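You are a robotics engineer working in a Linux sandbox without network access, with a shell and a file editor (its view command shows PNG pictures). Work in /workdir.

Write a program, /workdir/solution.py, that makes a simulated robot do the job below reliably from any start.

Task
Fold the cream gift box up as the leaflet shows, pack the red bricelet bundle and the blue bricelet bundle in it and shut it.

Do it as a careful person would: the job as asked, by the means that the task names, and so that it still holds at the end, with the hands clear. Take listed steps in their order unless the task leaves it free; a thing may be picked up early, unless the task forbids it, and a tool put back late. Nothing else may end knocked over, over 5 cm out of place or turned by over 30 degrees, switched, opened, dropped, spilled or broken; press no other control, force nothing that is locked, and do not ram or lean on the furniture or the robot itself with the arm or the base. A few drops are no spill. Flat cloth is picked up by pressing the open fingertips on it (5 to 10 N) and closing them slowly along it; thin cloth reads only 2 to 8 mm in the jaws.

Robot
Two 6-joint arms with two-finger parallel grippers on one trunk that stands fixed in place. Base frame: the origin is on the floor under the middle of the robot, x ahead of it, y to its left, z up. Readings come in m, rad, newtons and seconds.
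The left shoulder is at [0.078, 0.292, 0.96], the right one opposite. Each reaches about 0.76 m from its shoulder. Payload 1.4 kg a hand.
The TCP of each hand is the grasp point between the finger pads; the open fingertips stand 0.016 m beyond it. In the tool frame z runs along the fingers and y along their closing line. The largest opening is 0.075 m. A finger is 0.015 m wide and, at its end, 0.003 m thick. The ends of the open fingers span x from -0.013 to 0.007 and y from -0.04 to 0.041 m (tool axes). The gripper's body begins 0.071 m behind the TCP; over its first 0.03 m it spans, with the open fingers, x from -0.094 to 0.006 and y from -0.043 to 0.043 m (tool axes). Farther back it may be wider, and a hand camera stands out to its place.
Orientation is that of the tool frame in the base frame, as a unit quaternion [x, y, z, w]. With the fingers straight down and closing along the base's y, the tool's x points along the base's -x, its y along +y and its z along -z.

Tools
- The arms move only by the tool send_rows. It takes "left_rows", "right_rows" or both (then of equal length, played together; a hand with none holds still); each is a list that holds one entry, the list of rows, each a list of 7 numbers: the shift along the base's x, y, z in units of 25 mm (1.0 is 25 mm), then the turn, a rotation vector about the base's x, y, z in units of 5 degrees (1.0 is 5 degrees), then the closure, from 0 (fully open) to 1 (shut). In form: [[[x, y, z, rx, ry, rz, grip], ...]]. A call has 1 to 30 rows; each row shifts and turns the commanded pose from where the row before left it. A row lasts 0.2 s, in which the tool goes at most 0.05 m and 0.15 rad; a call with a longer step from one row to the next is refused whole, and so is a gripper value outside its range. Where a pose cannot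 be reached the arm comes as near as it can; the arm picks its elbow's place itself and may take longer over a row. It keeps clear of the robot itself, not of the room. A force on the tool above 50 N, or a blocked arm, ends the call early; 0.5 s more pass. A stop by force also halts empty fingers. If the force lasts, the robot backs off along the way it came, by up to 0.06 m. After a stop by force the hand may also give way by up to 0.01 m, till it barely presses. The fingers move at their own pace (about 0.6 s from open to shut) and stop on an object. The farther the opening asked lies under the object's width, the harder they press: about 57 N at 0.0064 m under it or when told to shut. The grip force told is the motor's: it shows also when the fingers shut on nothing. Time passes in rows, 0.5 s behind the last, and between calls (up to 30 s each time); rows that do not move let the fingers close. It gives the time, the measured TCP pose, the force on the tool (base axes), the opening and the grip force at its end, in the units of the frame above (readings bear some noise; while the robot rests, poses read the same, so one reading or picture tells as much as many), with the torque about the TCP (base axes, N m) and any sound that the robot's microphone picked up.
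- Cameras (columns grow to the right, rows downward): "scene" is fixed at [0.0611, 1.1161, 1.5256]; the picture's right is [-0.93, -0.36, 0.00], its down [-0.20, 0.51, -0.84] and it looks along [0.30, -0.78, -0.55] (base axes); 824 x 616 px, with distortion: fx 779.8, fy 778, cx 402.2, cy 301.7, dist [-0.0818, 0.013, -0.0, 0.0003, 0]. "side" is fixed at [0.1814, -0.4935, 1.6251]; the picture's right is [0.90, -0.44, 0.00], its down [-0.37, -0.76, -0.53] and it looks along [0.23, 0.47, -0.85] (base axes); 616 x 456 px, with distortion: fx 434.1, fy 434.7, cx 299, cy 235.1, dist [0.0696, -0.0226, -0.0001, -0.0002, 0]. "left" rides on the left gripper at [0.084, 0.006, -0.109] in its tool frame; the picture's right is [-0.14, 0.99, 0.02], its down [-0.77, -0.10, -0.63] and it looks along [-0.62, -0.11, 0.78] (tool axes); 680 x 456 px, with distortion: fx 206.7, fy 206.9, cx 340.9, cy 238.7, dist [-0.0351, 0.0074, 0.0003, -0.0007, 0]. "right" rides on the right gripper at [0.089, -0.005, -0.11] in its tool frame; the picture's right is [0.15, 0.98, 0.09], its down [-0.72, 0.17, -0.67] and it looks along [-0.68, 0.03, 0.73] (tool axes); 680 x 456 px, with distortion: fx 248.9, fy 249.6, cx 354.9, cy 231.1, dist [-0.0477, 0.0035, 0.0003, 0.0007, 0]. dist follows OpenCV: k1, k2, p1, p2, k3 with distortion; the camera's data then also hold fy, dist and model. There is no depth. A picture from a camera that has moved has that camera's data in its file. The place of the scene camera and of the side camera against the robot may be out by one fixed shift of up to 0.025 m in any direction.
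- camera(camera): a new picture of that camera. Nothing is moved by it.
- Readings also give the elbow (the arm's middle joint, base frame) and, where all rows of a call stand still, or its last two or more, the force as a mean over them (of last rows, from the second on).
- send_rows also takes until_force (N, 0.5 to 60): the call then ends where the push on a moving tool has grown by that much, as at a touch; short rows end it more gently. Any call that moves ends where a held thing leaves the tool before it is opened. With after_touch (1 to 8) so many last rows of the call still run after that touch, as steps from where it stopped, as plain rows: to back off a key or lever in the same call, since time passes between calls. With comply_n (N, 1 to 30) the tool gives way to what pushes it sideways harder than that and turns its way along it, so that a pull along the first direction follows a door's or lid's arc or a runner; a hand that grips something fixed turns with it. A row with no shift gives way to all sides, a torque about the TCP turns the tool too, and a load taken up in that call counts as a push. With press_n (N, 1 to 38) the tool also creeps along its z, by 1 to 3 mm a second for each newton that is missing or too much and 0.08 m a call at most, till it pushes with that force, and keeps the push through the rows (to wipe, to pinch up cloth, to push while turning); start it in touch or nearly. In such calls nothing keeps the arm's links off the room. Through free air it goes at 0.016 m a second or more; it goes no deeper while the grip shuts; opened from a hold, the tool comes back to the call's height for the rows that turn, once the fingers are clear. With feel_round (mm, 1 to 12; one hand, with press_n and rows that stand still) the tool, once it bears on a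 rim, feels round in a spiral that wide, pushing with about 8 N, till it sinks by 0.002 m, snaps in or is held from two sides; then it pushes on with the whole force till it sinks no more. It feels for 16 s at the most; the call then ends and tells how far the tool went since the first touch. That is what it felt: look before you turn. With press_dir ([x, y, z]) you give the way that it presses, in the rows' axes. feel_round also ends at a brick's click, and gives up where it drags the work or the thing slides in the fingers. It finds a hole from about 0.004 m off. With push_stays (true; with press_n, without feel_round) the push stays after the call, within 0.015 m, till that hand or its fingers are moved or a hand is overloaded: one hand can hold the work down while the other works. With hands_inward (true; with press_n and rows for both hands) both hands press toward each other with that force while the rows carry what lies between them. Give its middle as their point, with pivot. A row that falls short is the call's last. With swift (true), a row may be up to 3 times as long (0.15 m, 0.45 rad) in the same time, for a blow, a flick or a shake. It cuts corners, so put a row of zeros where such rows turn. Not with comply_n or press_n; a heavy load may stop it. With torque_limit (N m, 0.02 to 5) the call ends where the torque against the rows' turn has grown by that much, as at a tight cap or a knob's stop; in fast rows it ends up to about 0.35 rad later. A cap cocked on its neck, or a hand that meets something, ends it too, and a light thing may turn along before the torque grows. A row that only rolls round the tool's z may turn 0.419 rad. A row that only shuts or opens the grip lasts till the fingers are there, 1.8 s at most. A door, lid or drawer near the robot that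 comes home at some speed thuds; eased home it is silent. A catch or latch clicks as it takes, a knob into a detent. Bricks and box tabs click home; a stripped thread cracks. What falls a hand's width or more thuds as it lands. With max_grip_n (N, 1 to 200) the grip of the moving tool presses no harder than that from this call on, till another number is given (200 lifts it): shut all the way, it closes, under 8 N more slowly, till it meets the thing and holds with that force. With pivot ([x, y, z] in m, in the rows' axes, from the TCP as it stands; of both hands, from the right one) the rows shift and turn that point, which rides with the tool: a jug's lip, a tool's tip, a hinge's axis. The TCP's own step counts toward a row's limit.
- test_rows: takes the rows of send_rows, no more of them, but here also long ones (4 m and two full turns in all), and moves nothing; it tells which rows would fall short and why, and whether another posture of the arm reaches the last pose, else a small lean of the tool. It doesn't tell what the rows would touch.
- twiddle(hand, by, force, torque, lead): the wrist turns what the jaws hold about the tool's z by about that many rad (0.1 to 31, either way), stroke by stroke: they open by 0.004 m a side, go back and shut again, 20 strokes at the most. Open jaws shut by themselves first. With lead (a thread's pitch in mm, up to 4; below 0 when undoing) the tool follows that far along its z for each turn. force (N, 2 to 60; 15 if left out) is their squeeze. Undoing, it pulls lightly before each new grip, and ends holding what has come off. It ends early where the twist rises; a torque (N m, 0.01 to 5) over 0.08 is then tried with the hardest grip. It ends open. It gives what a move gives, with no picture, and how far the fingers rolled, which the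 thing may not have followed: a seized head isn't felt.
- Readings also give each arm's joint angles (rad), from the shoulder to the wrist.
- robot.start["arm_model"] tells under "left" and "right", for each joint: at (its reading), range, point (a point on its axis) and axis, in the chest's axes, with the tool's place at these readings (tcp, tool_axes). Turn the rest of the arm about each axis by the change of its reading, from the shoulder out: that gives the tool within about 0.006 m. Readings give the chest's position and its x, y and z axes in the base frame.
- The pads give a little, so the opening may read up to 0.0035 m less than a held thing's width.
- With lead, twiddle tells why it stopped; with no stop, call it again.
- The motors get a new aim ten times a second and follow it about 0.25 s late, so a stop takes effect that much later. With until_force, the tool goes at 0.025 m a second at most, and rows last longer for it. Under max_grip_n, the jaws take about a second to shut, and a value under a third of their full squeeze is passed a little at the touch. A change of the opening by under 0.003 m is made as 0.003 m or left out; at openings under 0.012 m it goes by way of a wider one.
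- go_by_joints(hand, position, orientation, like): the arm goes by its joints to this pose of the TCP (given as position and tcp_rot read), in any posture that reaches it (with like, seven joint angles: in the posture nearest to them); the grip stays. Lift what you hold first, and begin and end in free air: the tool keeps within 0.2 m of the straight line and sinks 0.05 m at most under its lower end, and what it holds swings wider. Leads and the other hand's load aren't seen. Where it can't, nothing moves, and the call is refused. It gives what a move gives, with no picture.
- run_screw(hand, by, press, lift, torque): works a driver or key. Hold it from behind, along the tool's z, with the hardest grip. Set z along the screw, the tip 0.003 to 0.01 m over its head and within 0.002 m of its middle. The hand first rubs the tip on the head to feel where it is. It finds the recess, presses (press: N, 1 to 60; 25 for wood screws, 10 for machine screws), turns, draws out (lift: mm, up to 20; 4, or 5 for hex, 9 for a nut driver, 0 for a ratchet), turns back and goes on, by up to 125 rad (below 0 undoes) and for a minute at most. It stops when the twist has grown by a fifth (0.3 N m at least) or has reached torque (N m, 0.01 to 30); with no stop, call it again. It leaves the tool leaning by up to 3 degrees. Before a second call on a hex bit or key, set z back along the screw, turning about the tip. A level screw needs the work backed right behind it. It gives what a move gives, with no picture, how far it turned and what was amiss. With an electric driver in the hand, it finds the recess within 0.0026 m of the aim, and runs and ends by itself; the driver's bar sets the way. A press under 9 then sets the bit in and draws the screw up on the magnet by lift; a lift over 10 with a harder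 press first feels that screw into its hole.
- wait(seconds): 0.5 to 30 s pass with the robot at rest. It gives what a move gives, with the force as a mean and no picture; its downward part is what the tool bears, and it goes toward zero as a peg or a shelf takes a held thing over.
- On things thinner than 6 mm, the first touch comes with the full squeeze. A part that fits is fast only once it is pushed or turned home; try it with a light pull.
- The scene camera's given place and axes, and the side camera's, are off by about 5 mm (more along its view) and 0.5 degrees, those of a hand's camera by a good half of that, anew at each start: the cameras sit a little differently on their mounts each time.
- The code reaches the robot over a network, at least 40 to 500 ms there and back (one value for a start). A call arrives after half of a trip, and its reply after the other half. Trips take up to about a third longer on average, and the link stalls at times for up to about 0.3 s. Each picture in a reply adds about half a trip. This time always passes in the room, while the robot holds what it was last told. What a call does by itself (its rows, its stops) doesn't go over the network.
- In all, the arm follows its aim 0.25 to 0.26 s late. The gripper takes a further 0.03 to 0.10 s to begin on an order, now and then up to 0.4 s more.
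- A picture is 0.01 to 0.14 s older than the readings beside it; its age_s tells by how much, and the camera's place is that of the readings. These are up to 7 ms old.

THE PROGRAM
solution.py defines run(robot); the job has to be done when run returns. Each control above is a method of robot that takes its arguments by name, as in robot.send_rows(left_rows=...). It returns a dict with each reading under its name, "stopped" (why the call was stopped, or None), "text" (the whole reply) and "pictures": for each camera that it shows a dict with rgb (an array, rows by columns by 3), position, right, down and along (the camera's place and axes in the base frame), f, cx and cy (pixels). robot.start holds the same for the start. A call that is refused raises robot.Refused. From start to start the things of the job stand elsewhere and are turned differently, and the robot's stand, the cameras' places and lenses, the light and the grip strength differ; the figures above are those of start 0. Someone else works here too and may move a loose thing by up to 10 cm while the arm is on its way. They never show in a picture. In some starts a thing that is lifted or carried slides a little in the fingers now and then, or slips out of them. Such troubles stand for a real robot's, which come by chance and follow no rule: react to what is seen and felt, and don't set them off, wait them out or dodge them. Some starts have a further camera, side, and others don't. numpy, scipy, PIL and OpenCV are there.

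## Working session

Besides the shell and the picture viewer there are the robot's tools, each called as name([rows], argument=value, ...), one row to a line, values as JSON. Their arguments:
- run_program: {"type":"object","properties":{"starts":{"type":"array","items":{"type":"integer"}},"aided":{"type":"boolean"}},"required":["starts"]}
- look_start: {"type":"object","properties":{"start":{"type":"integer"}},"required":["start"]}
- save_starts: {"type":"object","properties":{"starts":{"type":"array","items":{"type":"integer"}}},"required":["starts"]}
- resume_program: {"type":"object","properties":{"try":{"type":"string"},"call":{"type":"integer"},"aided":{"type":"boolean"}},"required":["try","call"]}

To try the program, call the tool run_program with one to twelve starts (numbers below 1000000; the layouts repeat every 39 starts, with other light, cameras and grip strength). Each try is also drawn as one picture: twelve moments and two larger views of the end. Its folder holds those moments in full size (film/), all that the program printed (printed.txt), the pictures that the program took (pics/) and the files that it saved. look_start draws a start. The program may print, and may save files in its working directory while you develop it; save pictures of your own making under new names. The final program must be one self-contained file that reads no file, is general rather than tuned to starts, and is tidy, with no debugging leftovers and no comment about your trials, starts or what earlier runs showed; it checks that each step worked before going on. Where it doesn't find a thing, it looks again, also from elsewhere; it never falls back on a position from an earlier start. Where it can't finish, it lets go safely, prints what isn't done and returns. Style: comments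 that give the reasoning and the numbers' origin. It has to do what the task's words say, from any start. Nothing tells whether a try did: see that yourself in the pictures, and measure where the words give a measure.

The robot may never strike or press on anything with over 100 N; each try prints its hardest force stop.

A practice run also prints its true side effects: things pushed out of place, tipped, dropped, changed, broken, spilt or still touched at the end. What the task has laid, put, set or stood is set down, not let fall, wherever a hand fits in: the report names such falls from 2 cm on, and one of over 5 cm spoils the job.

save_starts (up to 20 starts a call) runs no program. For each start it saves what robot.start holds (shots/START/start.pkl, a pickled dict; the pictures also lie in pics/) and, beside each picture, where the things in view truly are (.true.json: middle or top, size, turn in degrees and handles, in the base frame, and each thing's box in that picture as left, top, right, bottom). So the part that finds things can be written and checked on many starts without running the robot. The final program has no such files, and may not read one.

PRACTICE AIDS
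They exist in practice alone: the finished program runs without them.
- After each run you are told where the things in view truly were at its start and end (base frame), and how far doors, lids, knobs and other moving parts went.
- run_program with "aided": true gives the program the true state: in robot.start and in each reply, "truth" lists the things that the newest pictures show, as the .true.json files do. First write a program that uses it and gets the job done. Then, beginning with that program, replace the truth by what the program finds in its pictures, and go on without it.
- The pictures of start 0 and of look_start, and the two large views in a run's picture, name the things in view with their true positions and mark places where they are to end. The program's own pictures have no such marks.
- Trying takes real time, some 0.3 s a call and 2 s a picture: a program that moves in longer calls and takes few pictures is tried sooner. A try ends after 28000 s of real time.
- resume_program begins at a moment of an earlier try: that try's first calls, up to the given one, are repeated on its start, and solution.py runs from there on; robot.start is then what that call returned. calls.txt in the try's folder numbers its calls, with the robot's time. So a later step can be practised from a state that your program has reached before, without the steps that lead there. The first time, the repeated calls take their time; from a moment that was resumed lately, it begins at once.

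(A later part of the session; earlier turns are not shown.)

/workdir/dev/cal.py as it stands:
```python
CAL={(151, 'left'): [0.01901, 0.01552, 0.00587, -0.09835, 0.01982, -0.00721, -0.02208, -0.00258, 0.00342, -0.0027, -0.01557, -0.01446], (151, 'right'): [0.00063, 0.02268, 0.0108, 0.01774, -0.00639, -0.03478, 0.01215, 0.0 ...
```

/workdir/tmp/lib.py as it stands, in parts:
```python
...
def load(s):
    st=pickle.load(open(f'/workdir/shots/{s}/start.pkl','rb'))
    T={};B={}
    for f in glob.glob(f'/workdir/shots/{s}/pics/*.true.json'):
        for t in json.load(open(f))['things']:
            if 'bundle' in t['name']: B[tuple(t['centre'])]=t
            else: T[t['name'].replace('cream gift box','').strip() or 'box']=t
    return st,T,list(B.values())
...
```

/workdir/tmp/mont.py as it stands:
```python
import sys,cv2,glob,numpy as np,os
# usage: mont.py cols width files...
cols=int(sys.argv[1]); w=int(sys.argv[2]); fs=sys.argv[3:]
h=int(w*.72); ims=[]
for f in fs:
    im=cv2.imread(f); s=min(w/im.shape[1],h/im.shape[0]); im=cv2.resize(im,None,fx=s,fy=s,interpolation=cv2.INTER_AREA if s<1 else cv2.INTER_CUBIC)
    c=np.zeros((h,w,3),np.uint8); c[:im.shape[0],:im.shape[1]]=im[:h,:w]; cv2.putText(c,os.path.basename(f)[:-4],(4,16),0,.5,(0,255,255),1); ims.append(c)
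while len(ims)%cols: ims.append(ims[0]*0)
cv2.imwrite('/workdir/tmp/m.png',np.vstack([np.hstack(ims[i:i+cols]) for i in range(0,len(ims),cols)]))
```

```bash
cd /workdir && ls && ls runs dev tmp && cat mk.sh && cat dev/motion.py
```

```text
dev
mk.sh
pics
runs
shots
solution.py
start0
tmp
dev:
cal.py
e1.py
e2.py
e3.py
e4.py
ik.py
motion.py

runs:
003_start0
004_start9
005_start9
006_start10
006_start33
006_start9
007_start10
008_start10
009_start10
010_start10
011_start10
012_start10
013_start10

tmp:
a.png
av10.png
av33.png
av9.png
b.png
err.py
err2.py
fit0.py
fr.py
lib.py
m.png
mont.py
ov.py
pnp10.pkl
pnp33.pkl
pnp9.pkl
stiff.py
cd /workdir; cat dev/motion.py dev/ik.py dev/cal.py dev/$1.py > solution.py
import numpy as np, cv2
from scipy.spatial.transform import Rotation as Rot
TIP=0.016
Z=np.array([0,0,1.])
def rotv(v): return Rot.from_rotvec(np.asarray(v,float)).as_matrix()
def rz(deg): return rotv(Z*np.radians(deg))
def logr(R): return Rot.from_matrix(R).as_rotvec()
def hdir(deg): return np.array([np.cos(np.radians(deg)),np.sin(np.radians(deg)),0])
def tool(cam,lean_dir=0,lean=0):
    """fingers down, camera towards heading cam; body leans towards lean_dir by lean degrees"""
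    x=hdir(cam); R=np.column_stack([x,np.cross(-Z,x),-Z])
    return rotv(np.cross(Z,hdir(lean_dir))*np.radians(lean))@R
class Hand:
    def __init__(s,rig,name):
        s.rig=rig; s.name=name; s.F=np.zeros(3); s.slip=np.zeros(6); s.q=None; s.grip=0. if rig.last[name+'_gripper_width']>.05 else 1.
        s.cal=np.array(CAL[int(round(rig.last['truth'][0]['size'][0]*1000)),name]); s.sync()
    def err(s,p,R):
        q=ik(s.name,p,R); P,A=chain(s.name,q); return np.cross(A,p-P).T@s.cal[:6]+s.cal[6:9],A.T@s.cal[:6]+s.cal[9:]
    def toraw(s,p,R):
        q,S=p,R
        for i in range(2):
            d,w=s.err(q,S); q,S=p-d,rotv(-w)@R
        return q,S
    def rawread(s):
        r=s.rig.last; return np.array(r[s.name+'_position']),Rot.from_quat(r[s.name+'_tcp_rot']).as_matrix()
    def read(s):
        p,R=s.rawread(); d,w=s.err(p,R); return p+d,rotv(w)@R
    def sync(s): s.F=np.zeros(3); s.p,s.R=s.read(); s.raw=s.rawread()
    def tip(s):
        p,R=s.read(); return p+R[:,2]*TIP
    def ctip(s): return s.p+s.R[:,2]*TIP
    def force(s): return np.array(s.rig.last[s.name+'_wrist_force'])
    def plan(s,way,v):
        out=[]; t,R,g,F=s.ctip(),s.R,s.grip,s.F
        for w in way:
            w=list(w)+[None]*4
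            t1=t if w[0] is None else np.asarray(w[0],float); R1=R if w[1] is None else w[1]; g1=g if w[2] is None else w[2]; F1=F if w[3] is None else np.asarray(w[3],float)*np.ones(3)
            rv=logr(R1@R.T)
            n=w[4] or int(max(1,np.ceil(np.linalg.norm(t1-t)/(v*.2)-1e-6),np.ceil(np.linalg.norm(rv)/min(.11,v*2)),np.ceil(np.linalg.norm(F1-F)/2)))
            for i in range(1,n+1):
                Ri=rotv(rv*i/n)@R; out.append((t+(t1-t)*i/n-Ri[:,2]*TIP,Ri,g+(g1-g)*i/n,F+(F1-F)*i/n))
            t,R,g,F=t1,R1,g1,F1
        return out
    def command(s,p,R,F):
        p,R=s.toraw(p,R); q=ik(s.name,p,R)
        if s.q is not None: s.slip=np.clip(s.slip+(q-s.q)/.006,-1,1)
        s.q=q; dq=BAND*s.slip+BIAS+jac(s.name,q,p+R[:,2]*TIP)[:3].T@F/KP
        p0,R0=fk(s.name,q); p1,R1=fk(s.name,q+dq)
        return p+p1-p0,R1@R0.T@R
BAND=np.array([5,14,12,7,7,6])/1000; BIAS=np.array([-1,0,-7,6,0,-3])/1000; KP=np.array([80,80,80,10,10,10.])
class Rig:
    def __init__(s,robot):
        s.robot=robot; s.last=robot.start; s.L=Hand(s,'left'); s.R=Hand(s,'right')
    def go(s,ways,v=.1,**kw):
        plans={h:h.plan(w,v) for h,w in ways.items()}
        n=max(map(len,plans.values()))
        for p in plans.values(): p+= [p[-1]]*(n-len(p))
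        for i in range(0,n,30):
            a={}
            for h,p in plans.items():
                rows=[]
                for (q,R,g,F) in p[i:i+30]:
                    h.F=F; raw=h.command(q,R,F); rows.append([*((raw[0]-h.raw[0])/.025),*(np.degrees(logr(raw[1]@h.raw[1].T))/5),g]); h.p,h.R,h.grip,h.raw=q,R,g,raw; LOG.append(('cmd',h.name,ik(h.name,*raw)))
                a[h.name+'_rows']=[np.array(rows).tolist()]
            s.last=s.robot.send_rows(**a,**kw)
            LOG.append(('read',{k:v for k,v in s.last.items() if k!='pictures'}))
            if 'short' in s.last['text']: print('   !!',[l for l in s.last['text'].split('\n') if 'short' in l])
            ex=[l for l in s.last['text'].split('\n') if 'sound' in l or 'click' in l or 'heard' in l]
            if ex: print('   SOUND',ex)
            if s.last['stopped']:
                if 'until_force' not in kw: print('   STOP',s.last['stopped'])
                for h in plans:
                    if 'until_force' in kw:
                        z=h.read()[0][2]; h.p=np.array([*h.p[:2],z]); h.raw=h.toraw(h.p,h.R)
                    else: h.sync()
                return False
        return True
class Truth:
    def __init__(s,rig):
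        s.rig=rig; s.T={}; s.up()
        b=s.T['box']; s.W,s.D=b['size'][:2]; s.z0=b['foot_top_z'][0]
        k=[k for k in('left side','right side','front wall','back wall') if k in s.T]
        s.H=np.mean([2*np.linalg.norm(np.subtract(s.T[q]['centre'],s.T[q]['pivot'])) for q in k])
    def up(s,r=None):
        s.fresh=set(); s.B=[]
        for t in (r or s.rig.last)['truth']:
            if 'bundle' in t['name']: s.B.append(t); continue
            k=t['name'].replace('cream gift box','').strip() or 'box'; s.T[k]=t; s.fresh.add(k)
        b=s.T['box']; s.yaw=b['yaw']; s.o=np.array([*b['centre'][:2],getattr(s,'z0',b['foot_top_z'][0])])
    def P(s,x,y,z): return s.o+rz(s.yaw)@np.array([x,y,z])
    def loc(s,p): return rz(-s.yaw)@(p-s.o)
    def tool(s,cam,ld=0,l=0): return rz(s.yaw)@tool(cam,ld,l)
    def show(s,tag,*hands):
        o,y=s.o,s.yaw; s.up(); b=s.T['box']; 
        ab=lambda k:''.join(w[0] for w in k.split()).upper()
        print(tag,'| box',b['centre'],b['yaw'],b['tilt'],'|',' '.join(f"{ab(k)}={t['now']:.0f}" for k,t in sorted(s.T.items()) if k in s.fresh and abs(t.get('now',0))>.5),'|',*[f"{h.name[0]} {np.round(s.loc(h.tip())*1000).astype(int).tolist()} F{np.round(rz(-s.yaw)@h.force()).astype(int).tolist()}" for h in hands])
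        s.o,s.yaw=o,y
def snap(rig,tag,*cams):
    for c in cams:
        r=rig.robot.camera(camera=c); cv2.imwrite(f'{tag}_{c}.png',r['pictures'][c]['rgb'][...,::-1])

def settle(rig,h,target,tol=.0015,n=4):
    for i in range(n):
        e=target-h.tip()
        if np.linalg.norm(e)<tol: break
        rig.go({h:[(h.ctip()+.8*e,),(None,)]})
def press(rig,h,z,d=.012):
    t=h.ctip().copy(); t[2]+=z-h.tip()[2]-d; rig.go({h:[(t,)]},v=.03); return h.tip()[2]
LOG=[]
def run(robot):
    import pickle
    try: main(robot)
    finally: pickle.dump(LOG,open('log.pkl','wb'))
```

```bash
cd /workdir && cat dev/ik.py dev/cal.py dev/e3.py; cat runs/013_start10/printed.txt | head -100
```

```text
LIMITS=np.array([[-2.58,3.01],[-1.535,2.059],[.035,3.05],[-1.535,1.535],[.035,3.106],[-2.059,2.059]])
def ik(name,tcp,R):
    sg=1 if name=='right' else -1
    w=tcp-.166*R[:,2]-.044*R[:,0]-np.array([.06,-.3*sg,.96])
    a=np.arctan2(w[1],w[0]); rad=np.array([np.cos(a),np.sin(a),0]); lat=np.cross(Z,rad)
    z=R[:,2]; phi=np.arctan2(z@rad,z[2])%(2*np.pi); b=np.arcsin(z@lat)
    r=np.hypot(w[0],w[1])-.02-.074*np.sin(phi); h=w[2]-.074*np.cos(phi)
    l1,l2=.264,.2522; c=(r*r+h*h-l1*l1-l2*l2)/(2*l1*l2)
    c=np.clip(c,-1,1)
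    e=np.arccos(c); q2=np.arctan2(r,h)-np.arctan2(l2*np.sin(e),l1+l2*c); q3=e+.240
    x0=rad*np.cos(phi)-Z*np.sin(phi)
    roll=np.arctan2(np.cross(x0,R[:,0])@z,x0@R[:,0])
    return np.array([a*sg,q2,q3,phi-q2-q3,np.pi/2-b*sg,roll*sg])
def margin(name,tip,R):
    q=ik(name,tip-TIP*R[:,2],R)
    if q is None: return -1.,0
    m=np.minimum(q-LIMITS[:,0],LIMITS[:,1]-q); m[2]=min(m[2],q[2]-.45); return m.min(),int(m.argmin())+1
def chain(name,q):
    sg=1 if name=='right' else -1
    a=q[0]*sg; rad=np.array([np.cos(a),np.sin(a),0]); lat=np.cross(Z,rad); u=lambda t:rad*np.sin(t)+Z*np.cos(t)
    p1=np.array([.06,-.3*sg,.96]); p2=p1+.02*rad; p3=p2+.264*u(q[1]); p4=p3+.2522*u(q[1]+q[2]-.24); phi=q[1]+q[2]+q[3]; p5=p4+.074*u(phi)
    b=(np.pi/2-q[4])*sg; z=u(phi)*np.cos(b)+lat*np.sin(b); x0=u(phi+np.pi/2)
    return np.array([p1,p2,p3,p4,p5,p5]),np.array([Z,lat,lat,lat,x0,z])
def jac(name,q,p):
    sg=1 if name=='right' else -1
    P,A=chain(name,q); A=A*np.array([sg,1,1,1,sg,sg])[:,None]; return np.r_[np.cross(A,p-P).T,A.T]
def fk(name,q):
    P,A=chain(name,q); z=A[5]; x=rotv(z*q[5]*(1 if name=='right' else -1))@A[4]
    return P[5]+.166*z+.044*x,np.column_stack([x,np.cross(z,x),z])
CAL={(151, 'left'): [0.01901, 0.01552, 0.00587, -0.09835, 0.01982, -0.00721, -0.02208, -0.00258, 0.00342, -0.0027, -0.01557, -0.01446], (151, 'right'): [0.00063, 0.02268, 0.0108, 0.01774, -0.00639, -0.03478, 0.01215, 0.0012, 0.00461, 0.00068, -0.01128, -0.00418], (159, 'left'): [-0.00599, -0.00483, 0.012, 0.04868, -0.01647, -0.01155, 0.01449, -0.00064, -0.00231, -0.00186, -0.00687, 0.00643], (159, 'right'): [-0.01431, -0.00456, 0.01809, -0.00871, -0.04946, 0.02276, 0.00051, -0.00259, -0.00412, -0.00378, -0.01129, 0.00142], (148, 'left'): [0.00883, 0.00458, -0.00608, 0.00239, 0.0242, 0.00267, -0.00048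, -0.0003, -0.00458, -0.00108, -0.0074, -0.00248], (148, 'right'): [0.00217, -0.00557, 0.02039, -0.0179, -0.0093, -0.03585, 0.00097, 0.00062, -0.0019, -0.00126, -0.00998, -0.00466]}
def main(robot):
    rig=Rig(robot); L,R=rig.L,rig.R; T=Truth(rig); W,D,H=T.W,T.D,T.H; print(W,D,H)
    rig.go({L:[(T.P(.04,.0,.08),T.tool(90,90,18),1),(T.P(.04,.0,.015),)],R:[(T.P(-W/2-H-.015,-.2,.15),T.tool(-120),1)]},v=.15)
    rig.go({L:[(T.P(.04,0,-.002),),(None,None,None,-12*Z)]},v=.03); T.show('hold',L)
    for ld,lean,pre in ((215,25,3),(215,25,5),(215,25,8),(190,35,8)):
        T.up(); Rt=T.tool(-90,ld,lean); p=T.P(-W/2-H-.008,0,.005); ex=rz(T.yaw)[:,0]
        rig.go({R:[(p+Z*.04,Rt,1,0),(p,)],L:[(L.tip(),None,None,-12*Z)]},v=.15)
        rig.go({R:[(p-Z*.007,),(None,None,None,-Z*5)]},v=.02); T.show('down',R)
        rig.go({R:[(R.tip(),None,None,ex*pre-Z*5,10)],L:[(L.ctip()-ex*.012,None,None,-12*Z-ex*(pre+4),10)]},v=.02); T.show(f'push {pre}',R,L)
        rig.go({L:[(L.tip(),None,None,-14*Z-ex*pre)],R:[(R.tip(),None,None,ex*pre-Z,5)]}); T.show('ease',R,L)
        c=R.ctip()
        arc=lambda a:c+H*(ex*(1-np.cos(np.radians(a)))+Z*np.sin(np.radians(a)))
        for a in (4,8,12,16,20,25,30,35,40):
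            rig.go({R:[(arc(a),None,None,ex*pre)]},v=.005); T.show(f'arc {a}',R,L)
            if R.tip()[2]-T.z0>.012: break
        if T.T['left side']['now']>5: break
    else: return
    snap(rig,'a','right'); T.up()
    rig.go({R:[(R.tip(),None,None,0)],L:[(None,None,None,-12*Z)]}); T.show('unload',R,L)
    for x in (-.01,0,.01,.02,.03):
        rig.go({R:[(T.P(-W/2+x,0,.032),)]},v=.02); T.show(f'x {x}',R,L)
        rig.go({R:[(T.P(-W/2-.04,0,.025),)]},v=.05); T.show(f'   rel',R,L)
    snap(rig,'b','right','scene')
    for i in range(2):
        rig.last=robot.wait(seconds=15); T.show('wait')
0.148 0.179 0.04904081630532223
hold | box [0.432, -0.009, 0.747] 2.0 0 |  | l [38, 1, -2] F[4, -3, 14]
down | box [0.432, -0.009, 0.747] 2.0 0 |  | r [-133, -2, -3] F[0, -1, 9]
push 3 | box [0.425, -0.009, 0.747] 2.0 0 |  | r [-124, -4, -3] F[-1, 1, 6] l [33, 1, -2] F[4, 3, 10]
ease | box [0.425, -0.009, 0.747] 2.0 0 |  | r [-123, -4, -2] F[-4, 2, 0] l [35, 1, -1] F[3, 0, 11]
arc 4 | box [0.425, -0.009, 0.747] 2.0 0 | LS=1 | r [-123, -4, 1] F[-2, 3, -4] l [35, 1, -1] F[3, 0, 12]
arc 8 | box [0.425, -0.009, 0.747] 2.0 0 | LS=1 | r [-111, -3, 12] F[-1, 0, -1] l [35, 1, -1] F[3, 0, 12]
arc 12 | box [0.425, -0.009, 0.747] 2.0 0 | LS=1 | r [-107, 1, 17] F[-1, 0, -2] l [35, 1, -1] F[3, 1, 12]
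down | box [0.425, -0.009, 0.747] 2.0 0 | LS=1 | r [-145, -17, -16] F[-2, -2, 2]
push 5 | box [0.406, -0.009, 0.747] 1.0 0 |  | r [-121, -28, -21] F[-1, 2, -1] l [31, 2, -2] F[12, -3, 10]
ease | box [0.406, -0.009, 0.747] 1.0 0 |  | r [-120, -28, -22] F[-6, 4, 0] l [32, 2, -2] F[8, -2, 12]
arc 4 | box [0.406, -0.009, 0.747] 1.0 0 | LS=6 | r [-120, -28, -17] F[-5, 3, -5] l [32, 2, -1] F[9, -2, 12]
arc 8 | box [0.406, -0.009, 0.747] 1.0 0 | LS=8 | r [-120, -28, -15] F[-5, -1, -4] l [32, 2, -1] F[8, -2, 12]
arc 12 | box [0.406, -0.009, 0.747] 2.0 0 | LS=10 | r [-120, -26, -12] F[-6, 0, -6] l [32, 1, -1] F[8, -2, 12]
arc 16 | box [0.406, -0.009, 0.748] 2.0 1 | LS=11 RS=1 | r [-119, -26, -10] F[-4, 2, -5] l [32, 1, -1] F[8, -2, 12]
arc 20 | box [0.406, -0.009, 0.749] 2.0 2 | BW=1 LS=11 RS=2 | r [-119, -26, -7] F[-6, 0, -8] l [32, 1, 0] F[8, 0, 12]
arc 25 | box [0.406, -0.009, 0.75] 2.0 3 | BW=1 LS=12 RS=3 | r [-119, -26, -3] F[-5, 0, -6] l [32, 1, 0] F[8, -2, 13]
arc 30 | box [0.406, -0.009, 0.751] 2.0 4 | BW=1 LS=13 RS=4 | r [-118, -27, 1] F[-6, 0, -8] l [32, 1, 1] F[7, -1, 13]
arc 35 | box [0.406, -0.009, 0.751] 2.0 4 | BW=1 LS=13 RS=4 | r [-118, -27, 2] F[-7, 2, -6] l [32, 1, 1] F[7, 0, 13]
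arc 40 | box [0.406, -0.009, 0.752] 2.0 4 | BW=2 FW=1 LS=13 RS=4 | r [-118, -27, 4] F[-7, 1, -6] l [32, 1, 1] F[8, -1, 13]
unload | box [0.405, -0.009, 0.747] 2.0 0 | FW=1 LS=4 RS=1 | r [-125, -28, 0] F[-1, -2, 1] l [36, 1, -1] F[3, -3, 10]
x -0.01 | box [0.405, -0.009, 0.747] 2.0 0 | FW=1 LS=1 RS=1 | r [-83, 2, 33] F[-3, -4, 1] l [36, 1, -1] F[1, 1, 9]
   rel | box [0.405, -0.009, 0.747] 2.0 0 | FW=1 LS=1 RS=1 | r [-114, 1, 26] F[3, 2, -2] l [36, 1, -1] F[1, 0, 10]
x 0 | box [0.405, -0.009, 0.747] 2.0 0 | FW=1 LS=1 RS=1 | r [-72, 1, 33] F[-3, -3, 1] l [36, 1, -1] F[1, -1, 10]
   rel | box [0.405, -0.009, 0.747] 2.0 0 | FW=1 LS=1 RS=1 | r [-113, 0, 26] F[4, 4, -1] l [36, 1, -1] F[1, -1, 9]
   !! ['right hand out of reach, approached as far as the arm can: row 13 (row 13: the arm would meet the other arm; short by 0.005 m and 0.0 rad)']
x 0.01 | box [0.405, -0.009, 0.747] 2.0 0 | FW=1 LS=1 RS=1 | r [-68, 0, 31] F[-3, -3, 0] l [36, 1, -1] F[1, 1, 9]
   rel | box [0.405, -0.009, 0.747] 2.0 0 | FW=1 LS=1 RS=1 | r [-119, -2, 25] F[3, 3, -3] l [36, 1, -1] F[1, 1, 9]
   !! ['right hand out of reach, approached as far as the arm can: row 15 (row 15: the arm would meet the other arm; short by 0.004 m and 0.0 rad)']
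x 0.02 | box [0.405, -0.009, 0.747] 2.0 0 | FW=1 LS=1 RS=1 | r [-67, 0, 30] F[-4, -3, 0] l [36, 1, -1] F[0, 0, 10]
   rel | box [0.405, -0.009, 0.747] 2.0 0 | FW=1 LS=1 RS=1 | r [-127, -3, 23] F[4, 3, -1] l [36, 1, -1] F[1, 1, 10]
   !! ['right hand out of reach, approached as far as the arm can: row 17 (row 17: the arm would meet the other arm; short by 0.005 m and 0.0 rad)']
x 0.03 | box [0.405, -0.009, 0.747] 2.0 0 | FW=1 LS=1 RS=1 | r [-66, -1, 29] F[-3, -3, 0] l [36, 1, -1] F[1, 0, 10]
   rel | box [0.405, -0.009, 0.747] 2.0 0 | FW=1 LS=1 RS=1 | r [-139, -2, 21] F[2, 3, 0] l [36, 1, -1] F[1, 0, 10]
wait | box [0.405, -0.009, 0.747] 2.0 0 | FW=1 LS=1 RS=1 |
wait | box [0.405, -0.009, 0.747] 2.0 0 | FW=1 LS=1 RS=1 |
```

View /workdir/start0/pics/000_scene.png

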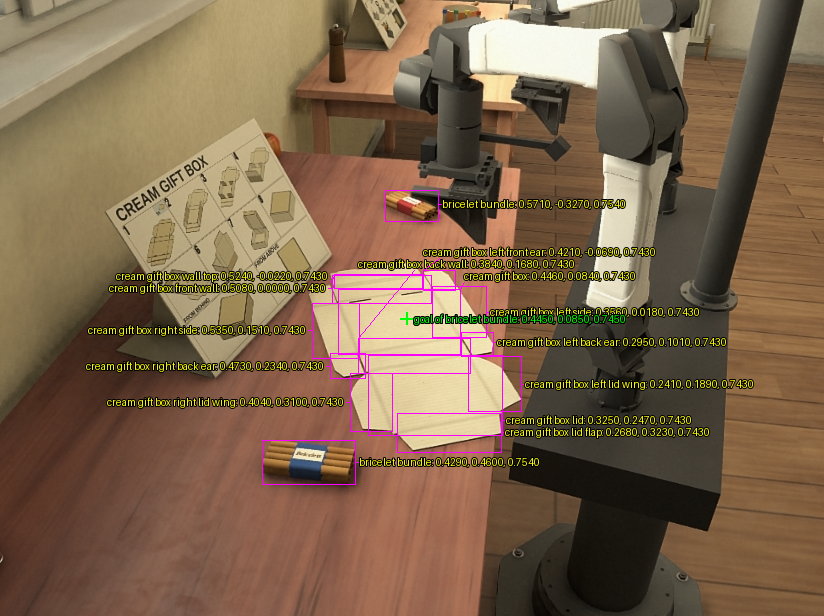

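```bash
cd /workdir && cat dev/e4.py; ls runs/013_start10 runs/013_start10/film; python3 tmp/mont.py 2 680 runs/013_start10/a_right.png runs/013_start10/b_right.png runs/013_start10/b_scene.png start0/pics/000_side.png; cat tmp/lib.py tmp/fit0.py
```

```text
def main(robot):
    rig=Rig(robot); L,R=rig.L,rig.R; rng=np.random.default_rng(1)
    for n in range(45):
        w={}
        for h in (L,R):
            sg=1 if h is L else -1
            while 1:
                tip=np.array([rng.uniform(.3,.52),sg*rng.uniform(.2,.35),rng.uniform(.8,.85)])
                Rt=tool(180+70*np.sin(n*.8),rng.uniform(0,360),rng.uniform(0,25))
                if margin(h.name,tip,Rt)[0]>.15: break
            w[h]=[(tip,Rt,1)]
        rig.go(w,v=.1 if n%2 else .04)
        if n%5==0: rig.go({h:[(None,)]*4 for h in (L,R)})
        if n%3==0:
            rig.go({h:[(h.ctip()+rng.normal(0,.004,3),)] for h in (L,R)})
runs/013_start10:
a_right.png
b_right.png
b_scene.png
calls.txt
film
film.png
log.pkl
pics
printed.txt
solution.py

runs/013_start10/film:
00_0s.png
01_5s.png
02_17s.png
03_23s.png
04_35s.png
05_42s.png
06_55s.png
07_60s.png
08_73s.png
09_73s.png
10_105s.png
11_105s.png
import pickle, json, glob, numpy as np, cv2
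def load(s):
    st=pickle.load(open(f'/workdir/shots/{s}/start.pkl','rb'))
    T={};B={}
    for f in glob.glob(f'/workdir/shots/{s}/pics/*.true.json'):
        for t in json.load(open(f))['things']:
            if 'bundle' in t['name']: B[tuple(t['centre'])]=t
            else: T[t['name'].replace('cream gift box','').strip() or 'box']=t
    return st,T,list(B.values())
def proj(c,P):
    P=np.asarray(P,float)-np.asarray(c['position'])
    z=P@np.asarray(c['along']); x=P@np.asarray(c['right'])/z; y=P@np.asarray(c['down'])/z
    k1,k2,p1,p2,k3=c['dist']; r2=x*x+y*y; d=1+k1*r2+k2*r2*r2+k3*r2**3
    u=x*d+2*p1*x*y+p2*(r2+2*x*x); v=y*d+p1*(r2+2*y*y)+2*p2*x*y
    return np.stack([c['f']*u+c['cx'],c['fy']*v+c['cy']],-1)
def rect(c,o,ex,ey,xr,yr,res):
    xs=np.arange(xr[0],xr[1],res); ys=np.arange(yr[0],yr[1],res)
    X,Y=np.meshgrid(xs,ys)
    P=np.asarray(o)+X[...,None]*np.asarray(ex)+Y[...,None]*np.asarray(ey)
    uv=proj(c,P).astype(np.float32)
    return cv2.remap(c['rgb'],uv[...,0],uv[...,1],cv2.INTER_CUBIC)
import sys; sys.path.insert(0,'/workdir/tmp')
from lib import *
from scipy.optimize import least_squares
from scipy.ndimage import map_coordinates
exec(open('/workdir/dev/motion.py').read()); exec(open('/workdir/dev/ik.py').read())
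def outline(W,D,H):
    w,d,H=W*500,D*500,H*1000
    f=-(d+H+6.8+H-2); fe=-(d-3.2+.72*w); be=d-3.2+H+6; l0=d+H; l1=l0+2*d-10; wx=w-4.4; wh=H-8.5
    half=[(.34*w,f),(.35*w,f-3),(.75*w,f-3),(.76*w,f),(w-4.5,f),(w-2,-(d+H+6.8)),(w-2,-(d+H)),(w+4,-(d+H)),(w+4,fe),(w+H-13,fe),(w+H-2,fe+20),(w+H-2,-d+2),(w+H,-d+2),(w+H,d-2),(w+H-2,d-2),(w+H-2,be-20),(w+H-13,be),(w+4,be),(wx,l0),(wx+.5*wh,l0+17),(wx+wh,l0+H),(wx+wh,l1-21),(wx,l1-7),(wx,l1),(wx-3,l1),(wx-16,l1+H-9)]
    P=np.array(half+[(-x,y) for x,y in half[::-1]])/1000
    return P
def samples(P,step=.006):
    pts=[];nr=[]
    for a,b in zip(P,np.roll(P,-1,0)):
        L=np.linalg.norm(b-a)
        if L<.012: continue
        n=max(1,int((L-.006)/step)); t=(b-a)/L
        for s in (np.arange(n)+.5)/n*(L-.006)+.003: pts.append(a+t*s); nr.append([t[1],-t[0]])
    return np.c_[pts,np.full(len(pts),.002)],np.c_[nr,np.zeros(len(nr))]
def moved(c,x):
    R=rotv(x[3:6]); d=dict(c); d['position']=c['position']+x[:3]
    for k in('right','down','along'): d[k]=R@c[k]
    return d
def match(c,g,P,N,rng):
    uv=proj(c,P); Tn=np.cross(N,Z); t=proj(c,P+Tn*1e-3)-uv; n=np.c_[t[:,1],-t[:,0]]; n/=np.linalg.norm(n,axis=1)[:,None]
    n*=np.sign(((proj(c,P+N*1e-3)-uv)*n).sum(1))[:,None]
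    s=np.arange(-rng-3,rng+3.01,.5); q=uv[:,None]+s[None,:,None]*n[:,None]
    h,w=g.shape; v=P-c['position']; ok=(v@c['along']>.42*np.linalg.norm(v,axis=1))&(uv[:,0]>4)&(uv[:,0]<w-5)&(uv[:,1]>4)&(uv[:,1]<h-5)
    I=map_coordinates(g,[q[...,1],q[...,0]],order=1,mode='nearest')
    G=I[:,4:-8]-I[:,8:-4]; ss=s[6:-6]; G=np.nan_to_num(G,nan=0)
    k=(G*np.exp(-.5*(ss/rng)**2)).argmax(1); k=np.clip(k,1,len(ss)-2); i=np.arange(len(P))
    a,b,d=G[i,k-1],G[i,k],G[i,k+1]; off=ss[k]+.25*np.clip((a-d)/np.minimum(a-2*b+d,-1e-6),-2,2)
    ok&=(b>25)&np.isfinite(I[i,k])&np.isfinite(I[i,k+12])
    return ok,uv+off[:,None]*n,n
def gray(c):
    rgb=c['rgb'].astype(np.float32); g=rgb[...,1].copy()
    b=cv2.blur(rgb,(5,5)); m=((b.max(2)-b.min(2))<.2*b.max(2))&(b.max(2)<110)
    g[cv2.dilate(m.astype(np.uint8),np.ones((5,5)))>0]=np.nan
    return g
def pnp(c,P,N):
    g=gray(c); x=np.zeros(6)
    for rng in (25,20,12,6,4,3):
        ok,q,n=match(moved(c,x),g,P,N,rng)
        f=lambda x:np.r_[((proj(moved(c,x),P[ok])-q[ok])*n[ok]).sum(1),x[:3]/.01*(1 if rng<10 else 8),x[3:]/.05]
        r=least_squares(f,x,loss='cauchy',f_scale=rng/5,x_scale=[.001]*3+[.005]*3); x=r.x
    res=r.fun[:-6]
    return x,(abs(res)<1).sum(),ok.sum(),np.sqrt(np.diag(np.linalg.pinv(r.jac.T@r.jac)))
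def truthpose(tr):
    T={t['name'].replace('cream gift box','').strip() or 'box':t for t in tr}
    b=T['box']; c=np.array(b['centre'][:2]); v=np.array(T['lid flap']['centre'][:2])-c
    H=np.linalg.norm(np.array(T['lid']['pivot'][:2])-c)-b['size'][1]/2
    return np.array([*c,b['foot_top_z'][0]]),np.degrees(np.arctan2(v[1],v[0]))-90,b['size'][0],b['size'][1],H
if __name__=='__main__':
  np.set_printoptions(precision=1,suppress=True,linewidth=200); avs=[]
  for s in (9,33,10):
    d=pickle.load(open(f'/workdir/runs/006_start{s}/data.pkl','rb'))
    o,yaw,W,D,H=truthpose([t for e in d for t in e[2]['truth']]); print(s,o,yaw,W,D,H)
    P,N=samples(outline(W,D,H)); P=P@rz(yaw).T+o; N=N@rz(yaw).T; res=[]; ims=[]
    for cam,c,r in d:
        c['rgb']=cv2.imdecode(c['rgb'],1); x,n,m,sd=pnp(c,P,N); res.append((cam,{k:v for k,v in c.items() if k!='rgb'},r,x,n,m,sd))
        if cam in('left','right') and n>.7*m:
            cc=moved(c,x); cc['rgb']=gray(c)+1; im=rect(cc,o+Z*.002,rz(yaw)[:,1],rz(yaw)[:,0],(-.21,.36),(-.145,.145),.0004); im[im==0]=np.nan; ims.append(im)
    print([f'{r[4]}/{r[5]}' for r in res])
    pickle.dump(res,open(f'/workdir/tmp/pnp{s}.pkl','wb'))
    av=cv2.cvtColor(np.nan_to_num(np.nanmedian(ims,0)).clip(0,255).astype(np.uint8),cv2.COLOR_GRAY2BGR); cv2.imwrite(f'/workdir/tmp/av{s}.png',av)
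    O=outline(W,D,H); cv2.polylines(av,[np.int32(np.c_[O[:,1]+.21,O[:,0]+.145]/.0004*16)],True,(0,0,255),1,cv2.LINE_AA,4); avs.append(av)
  cv2.imwrite('/workdir/tmp/m.png',np.vstack(avs[:2]))
```

View /workdir/tmp/m.png

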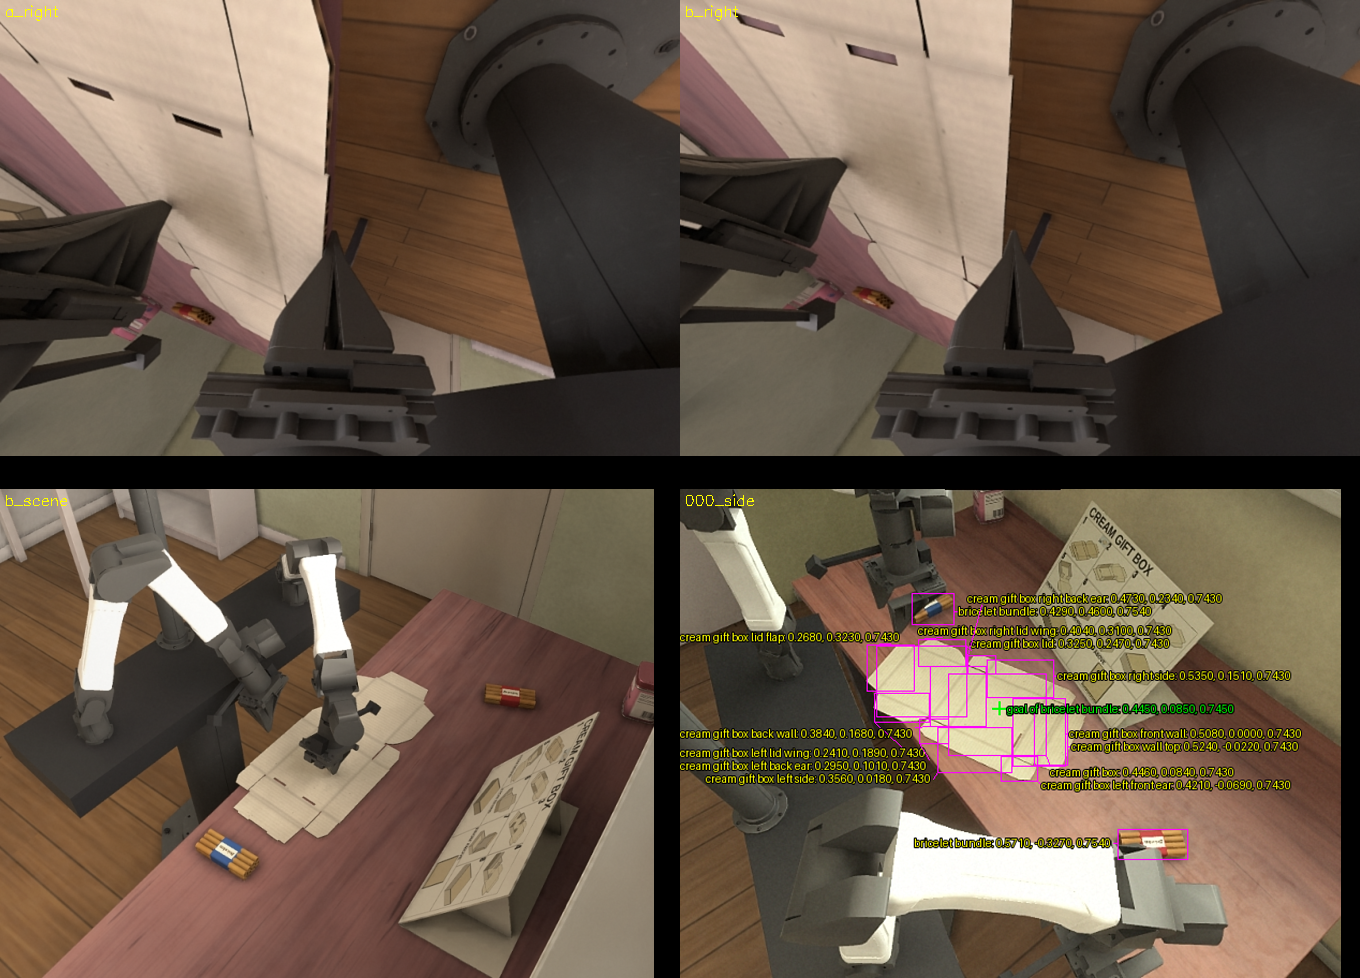

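```bash
cd /workdir && python3 -c "
import sys; sys.path.insert(0,'tmp')
from lib import *
for s in (9,33,10):
    st,T,B=load(s); print(s,T['box']['centre'],T['box']['yaw'],T['box']['size'],[b['centre'] for b in B])
"; python3 tmp/mont.py 2 616 shots/9/pics/000_side.png shots/33/pics/000_side.png; python3 -c "
import cv2
a=cv2.imread('/workdir/runs/013_start10/a_right.png'); m=cv2.imread('/workdir/tmp/m.png')
import numpy as np
c=np.hstack([cv2.resize(a[180:250,100:188],(616,490),interpolation=cv2.INTER_CUBIC),cv2.resize(a[215:285,290:378],(616,490),interpolation=cv2.INTER_CUBIC)])
cv2.imwrite('/workdir/tmp/m.png',np.vstack([m[:,:1232],c]))"
```

```text
9 [0.405, -0.016, 0.738] 6.0 [0.151, 0.168, 0.003] [[0.553, -0.382, 0.749], [0.401, 0.48, 0.749]]
33 [0.403, 0.006, 0.737] 11.0 [0.159, 0.165, 0.003] [[0.466, 0.465, 0.748], [0.458, -0.26, 0.748]]
10 [0.432, -0.009, 0.747] 2.0 [0.148, 0.179, 0.003] [[0.614, 0.439, 0.757], [0.417, -0.289, 0.757]]
```

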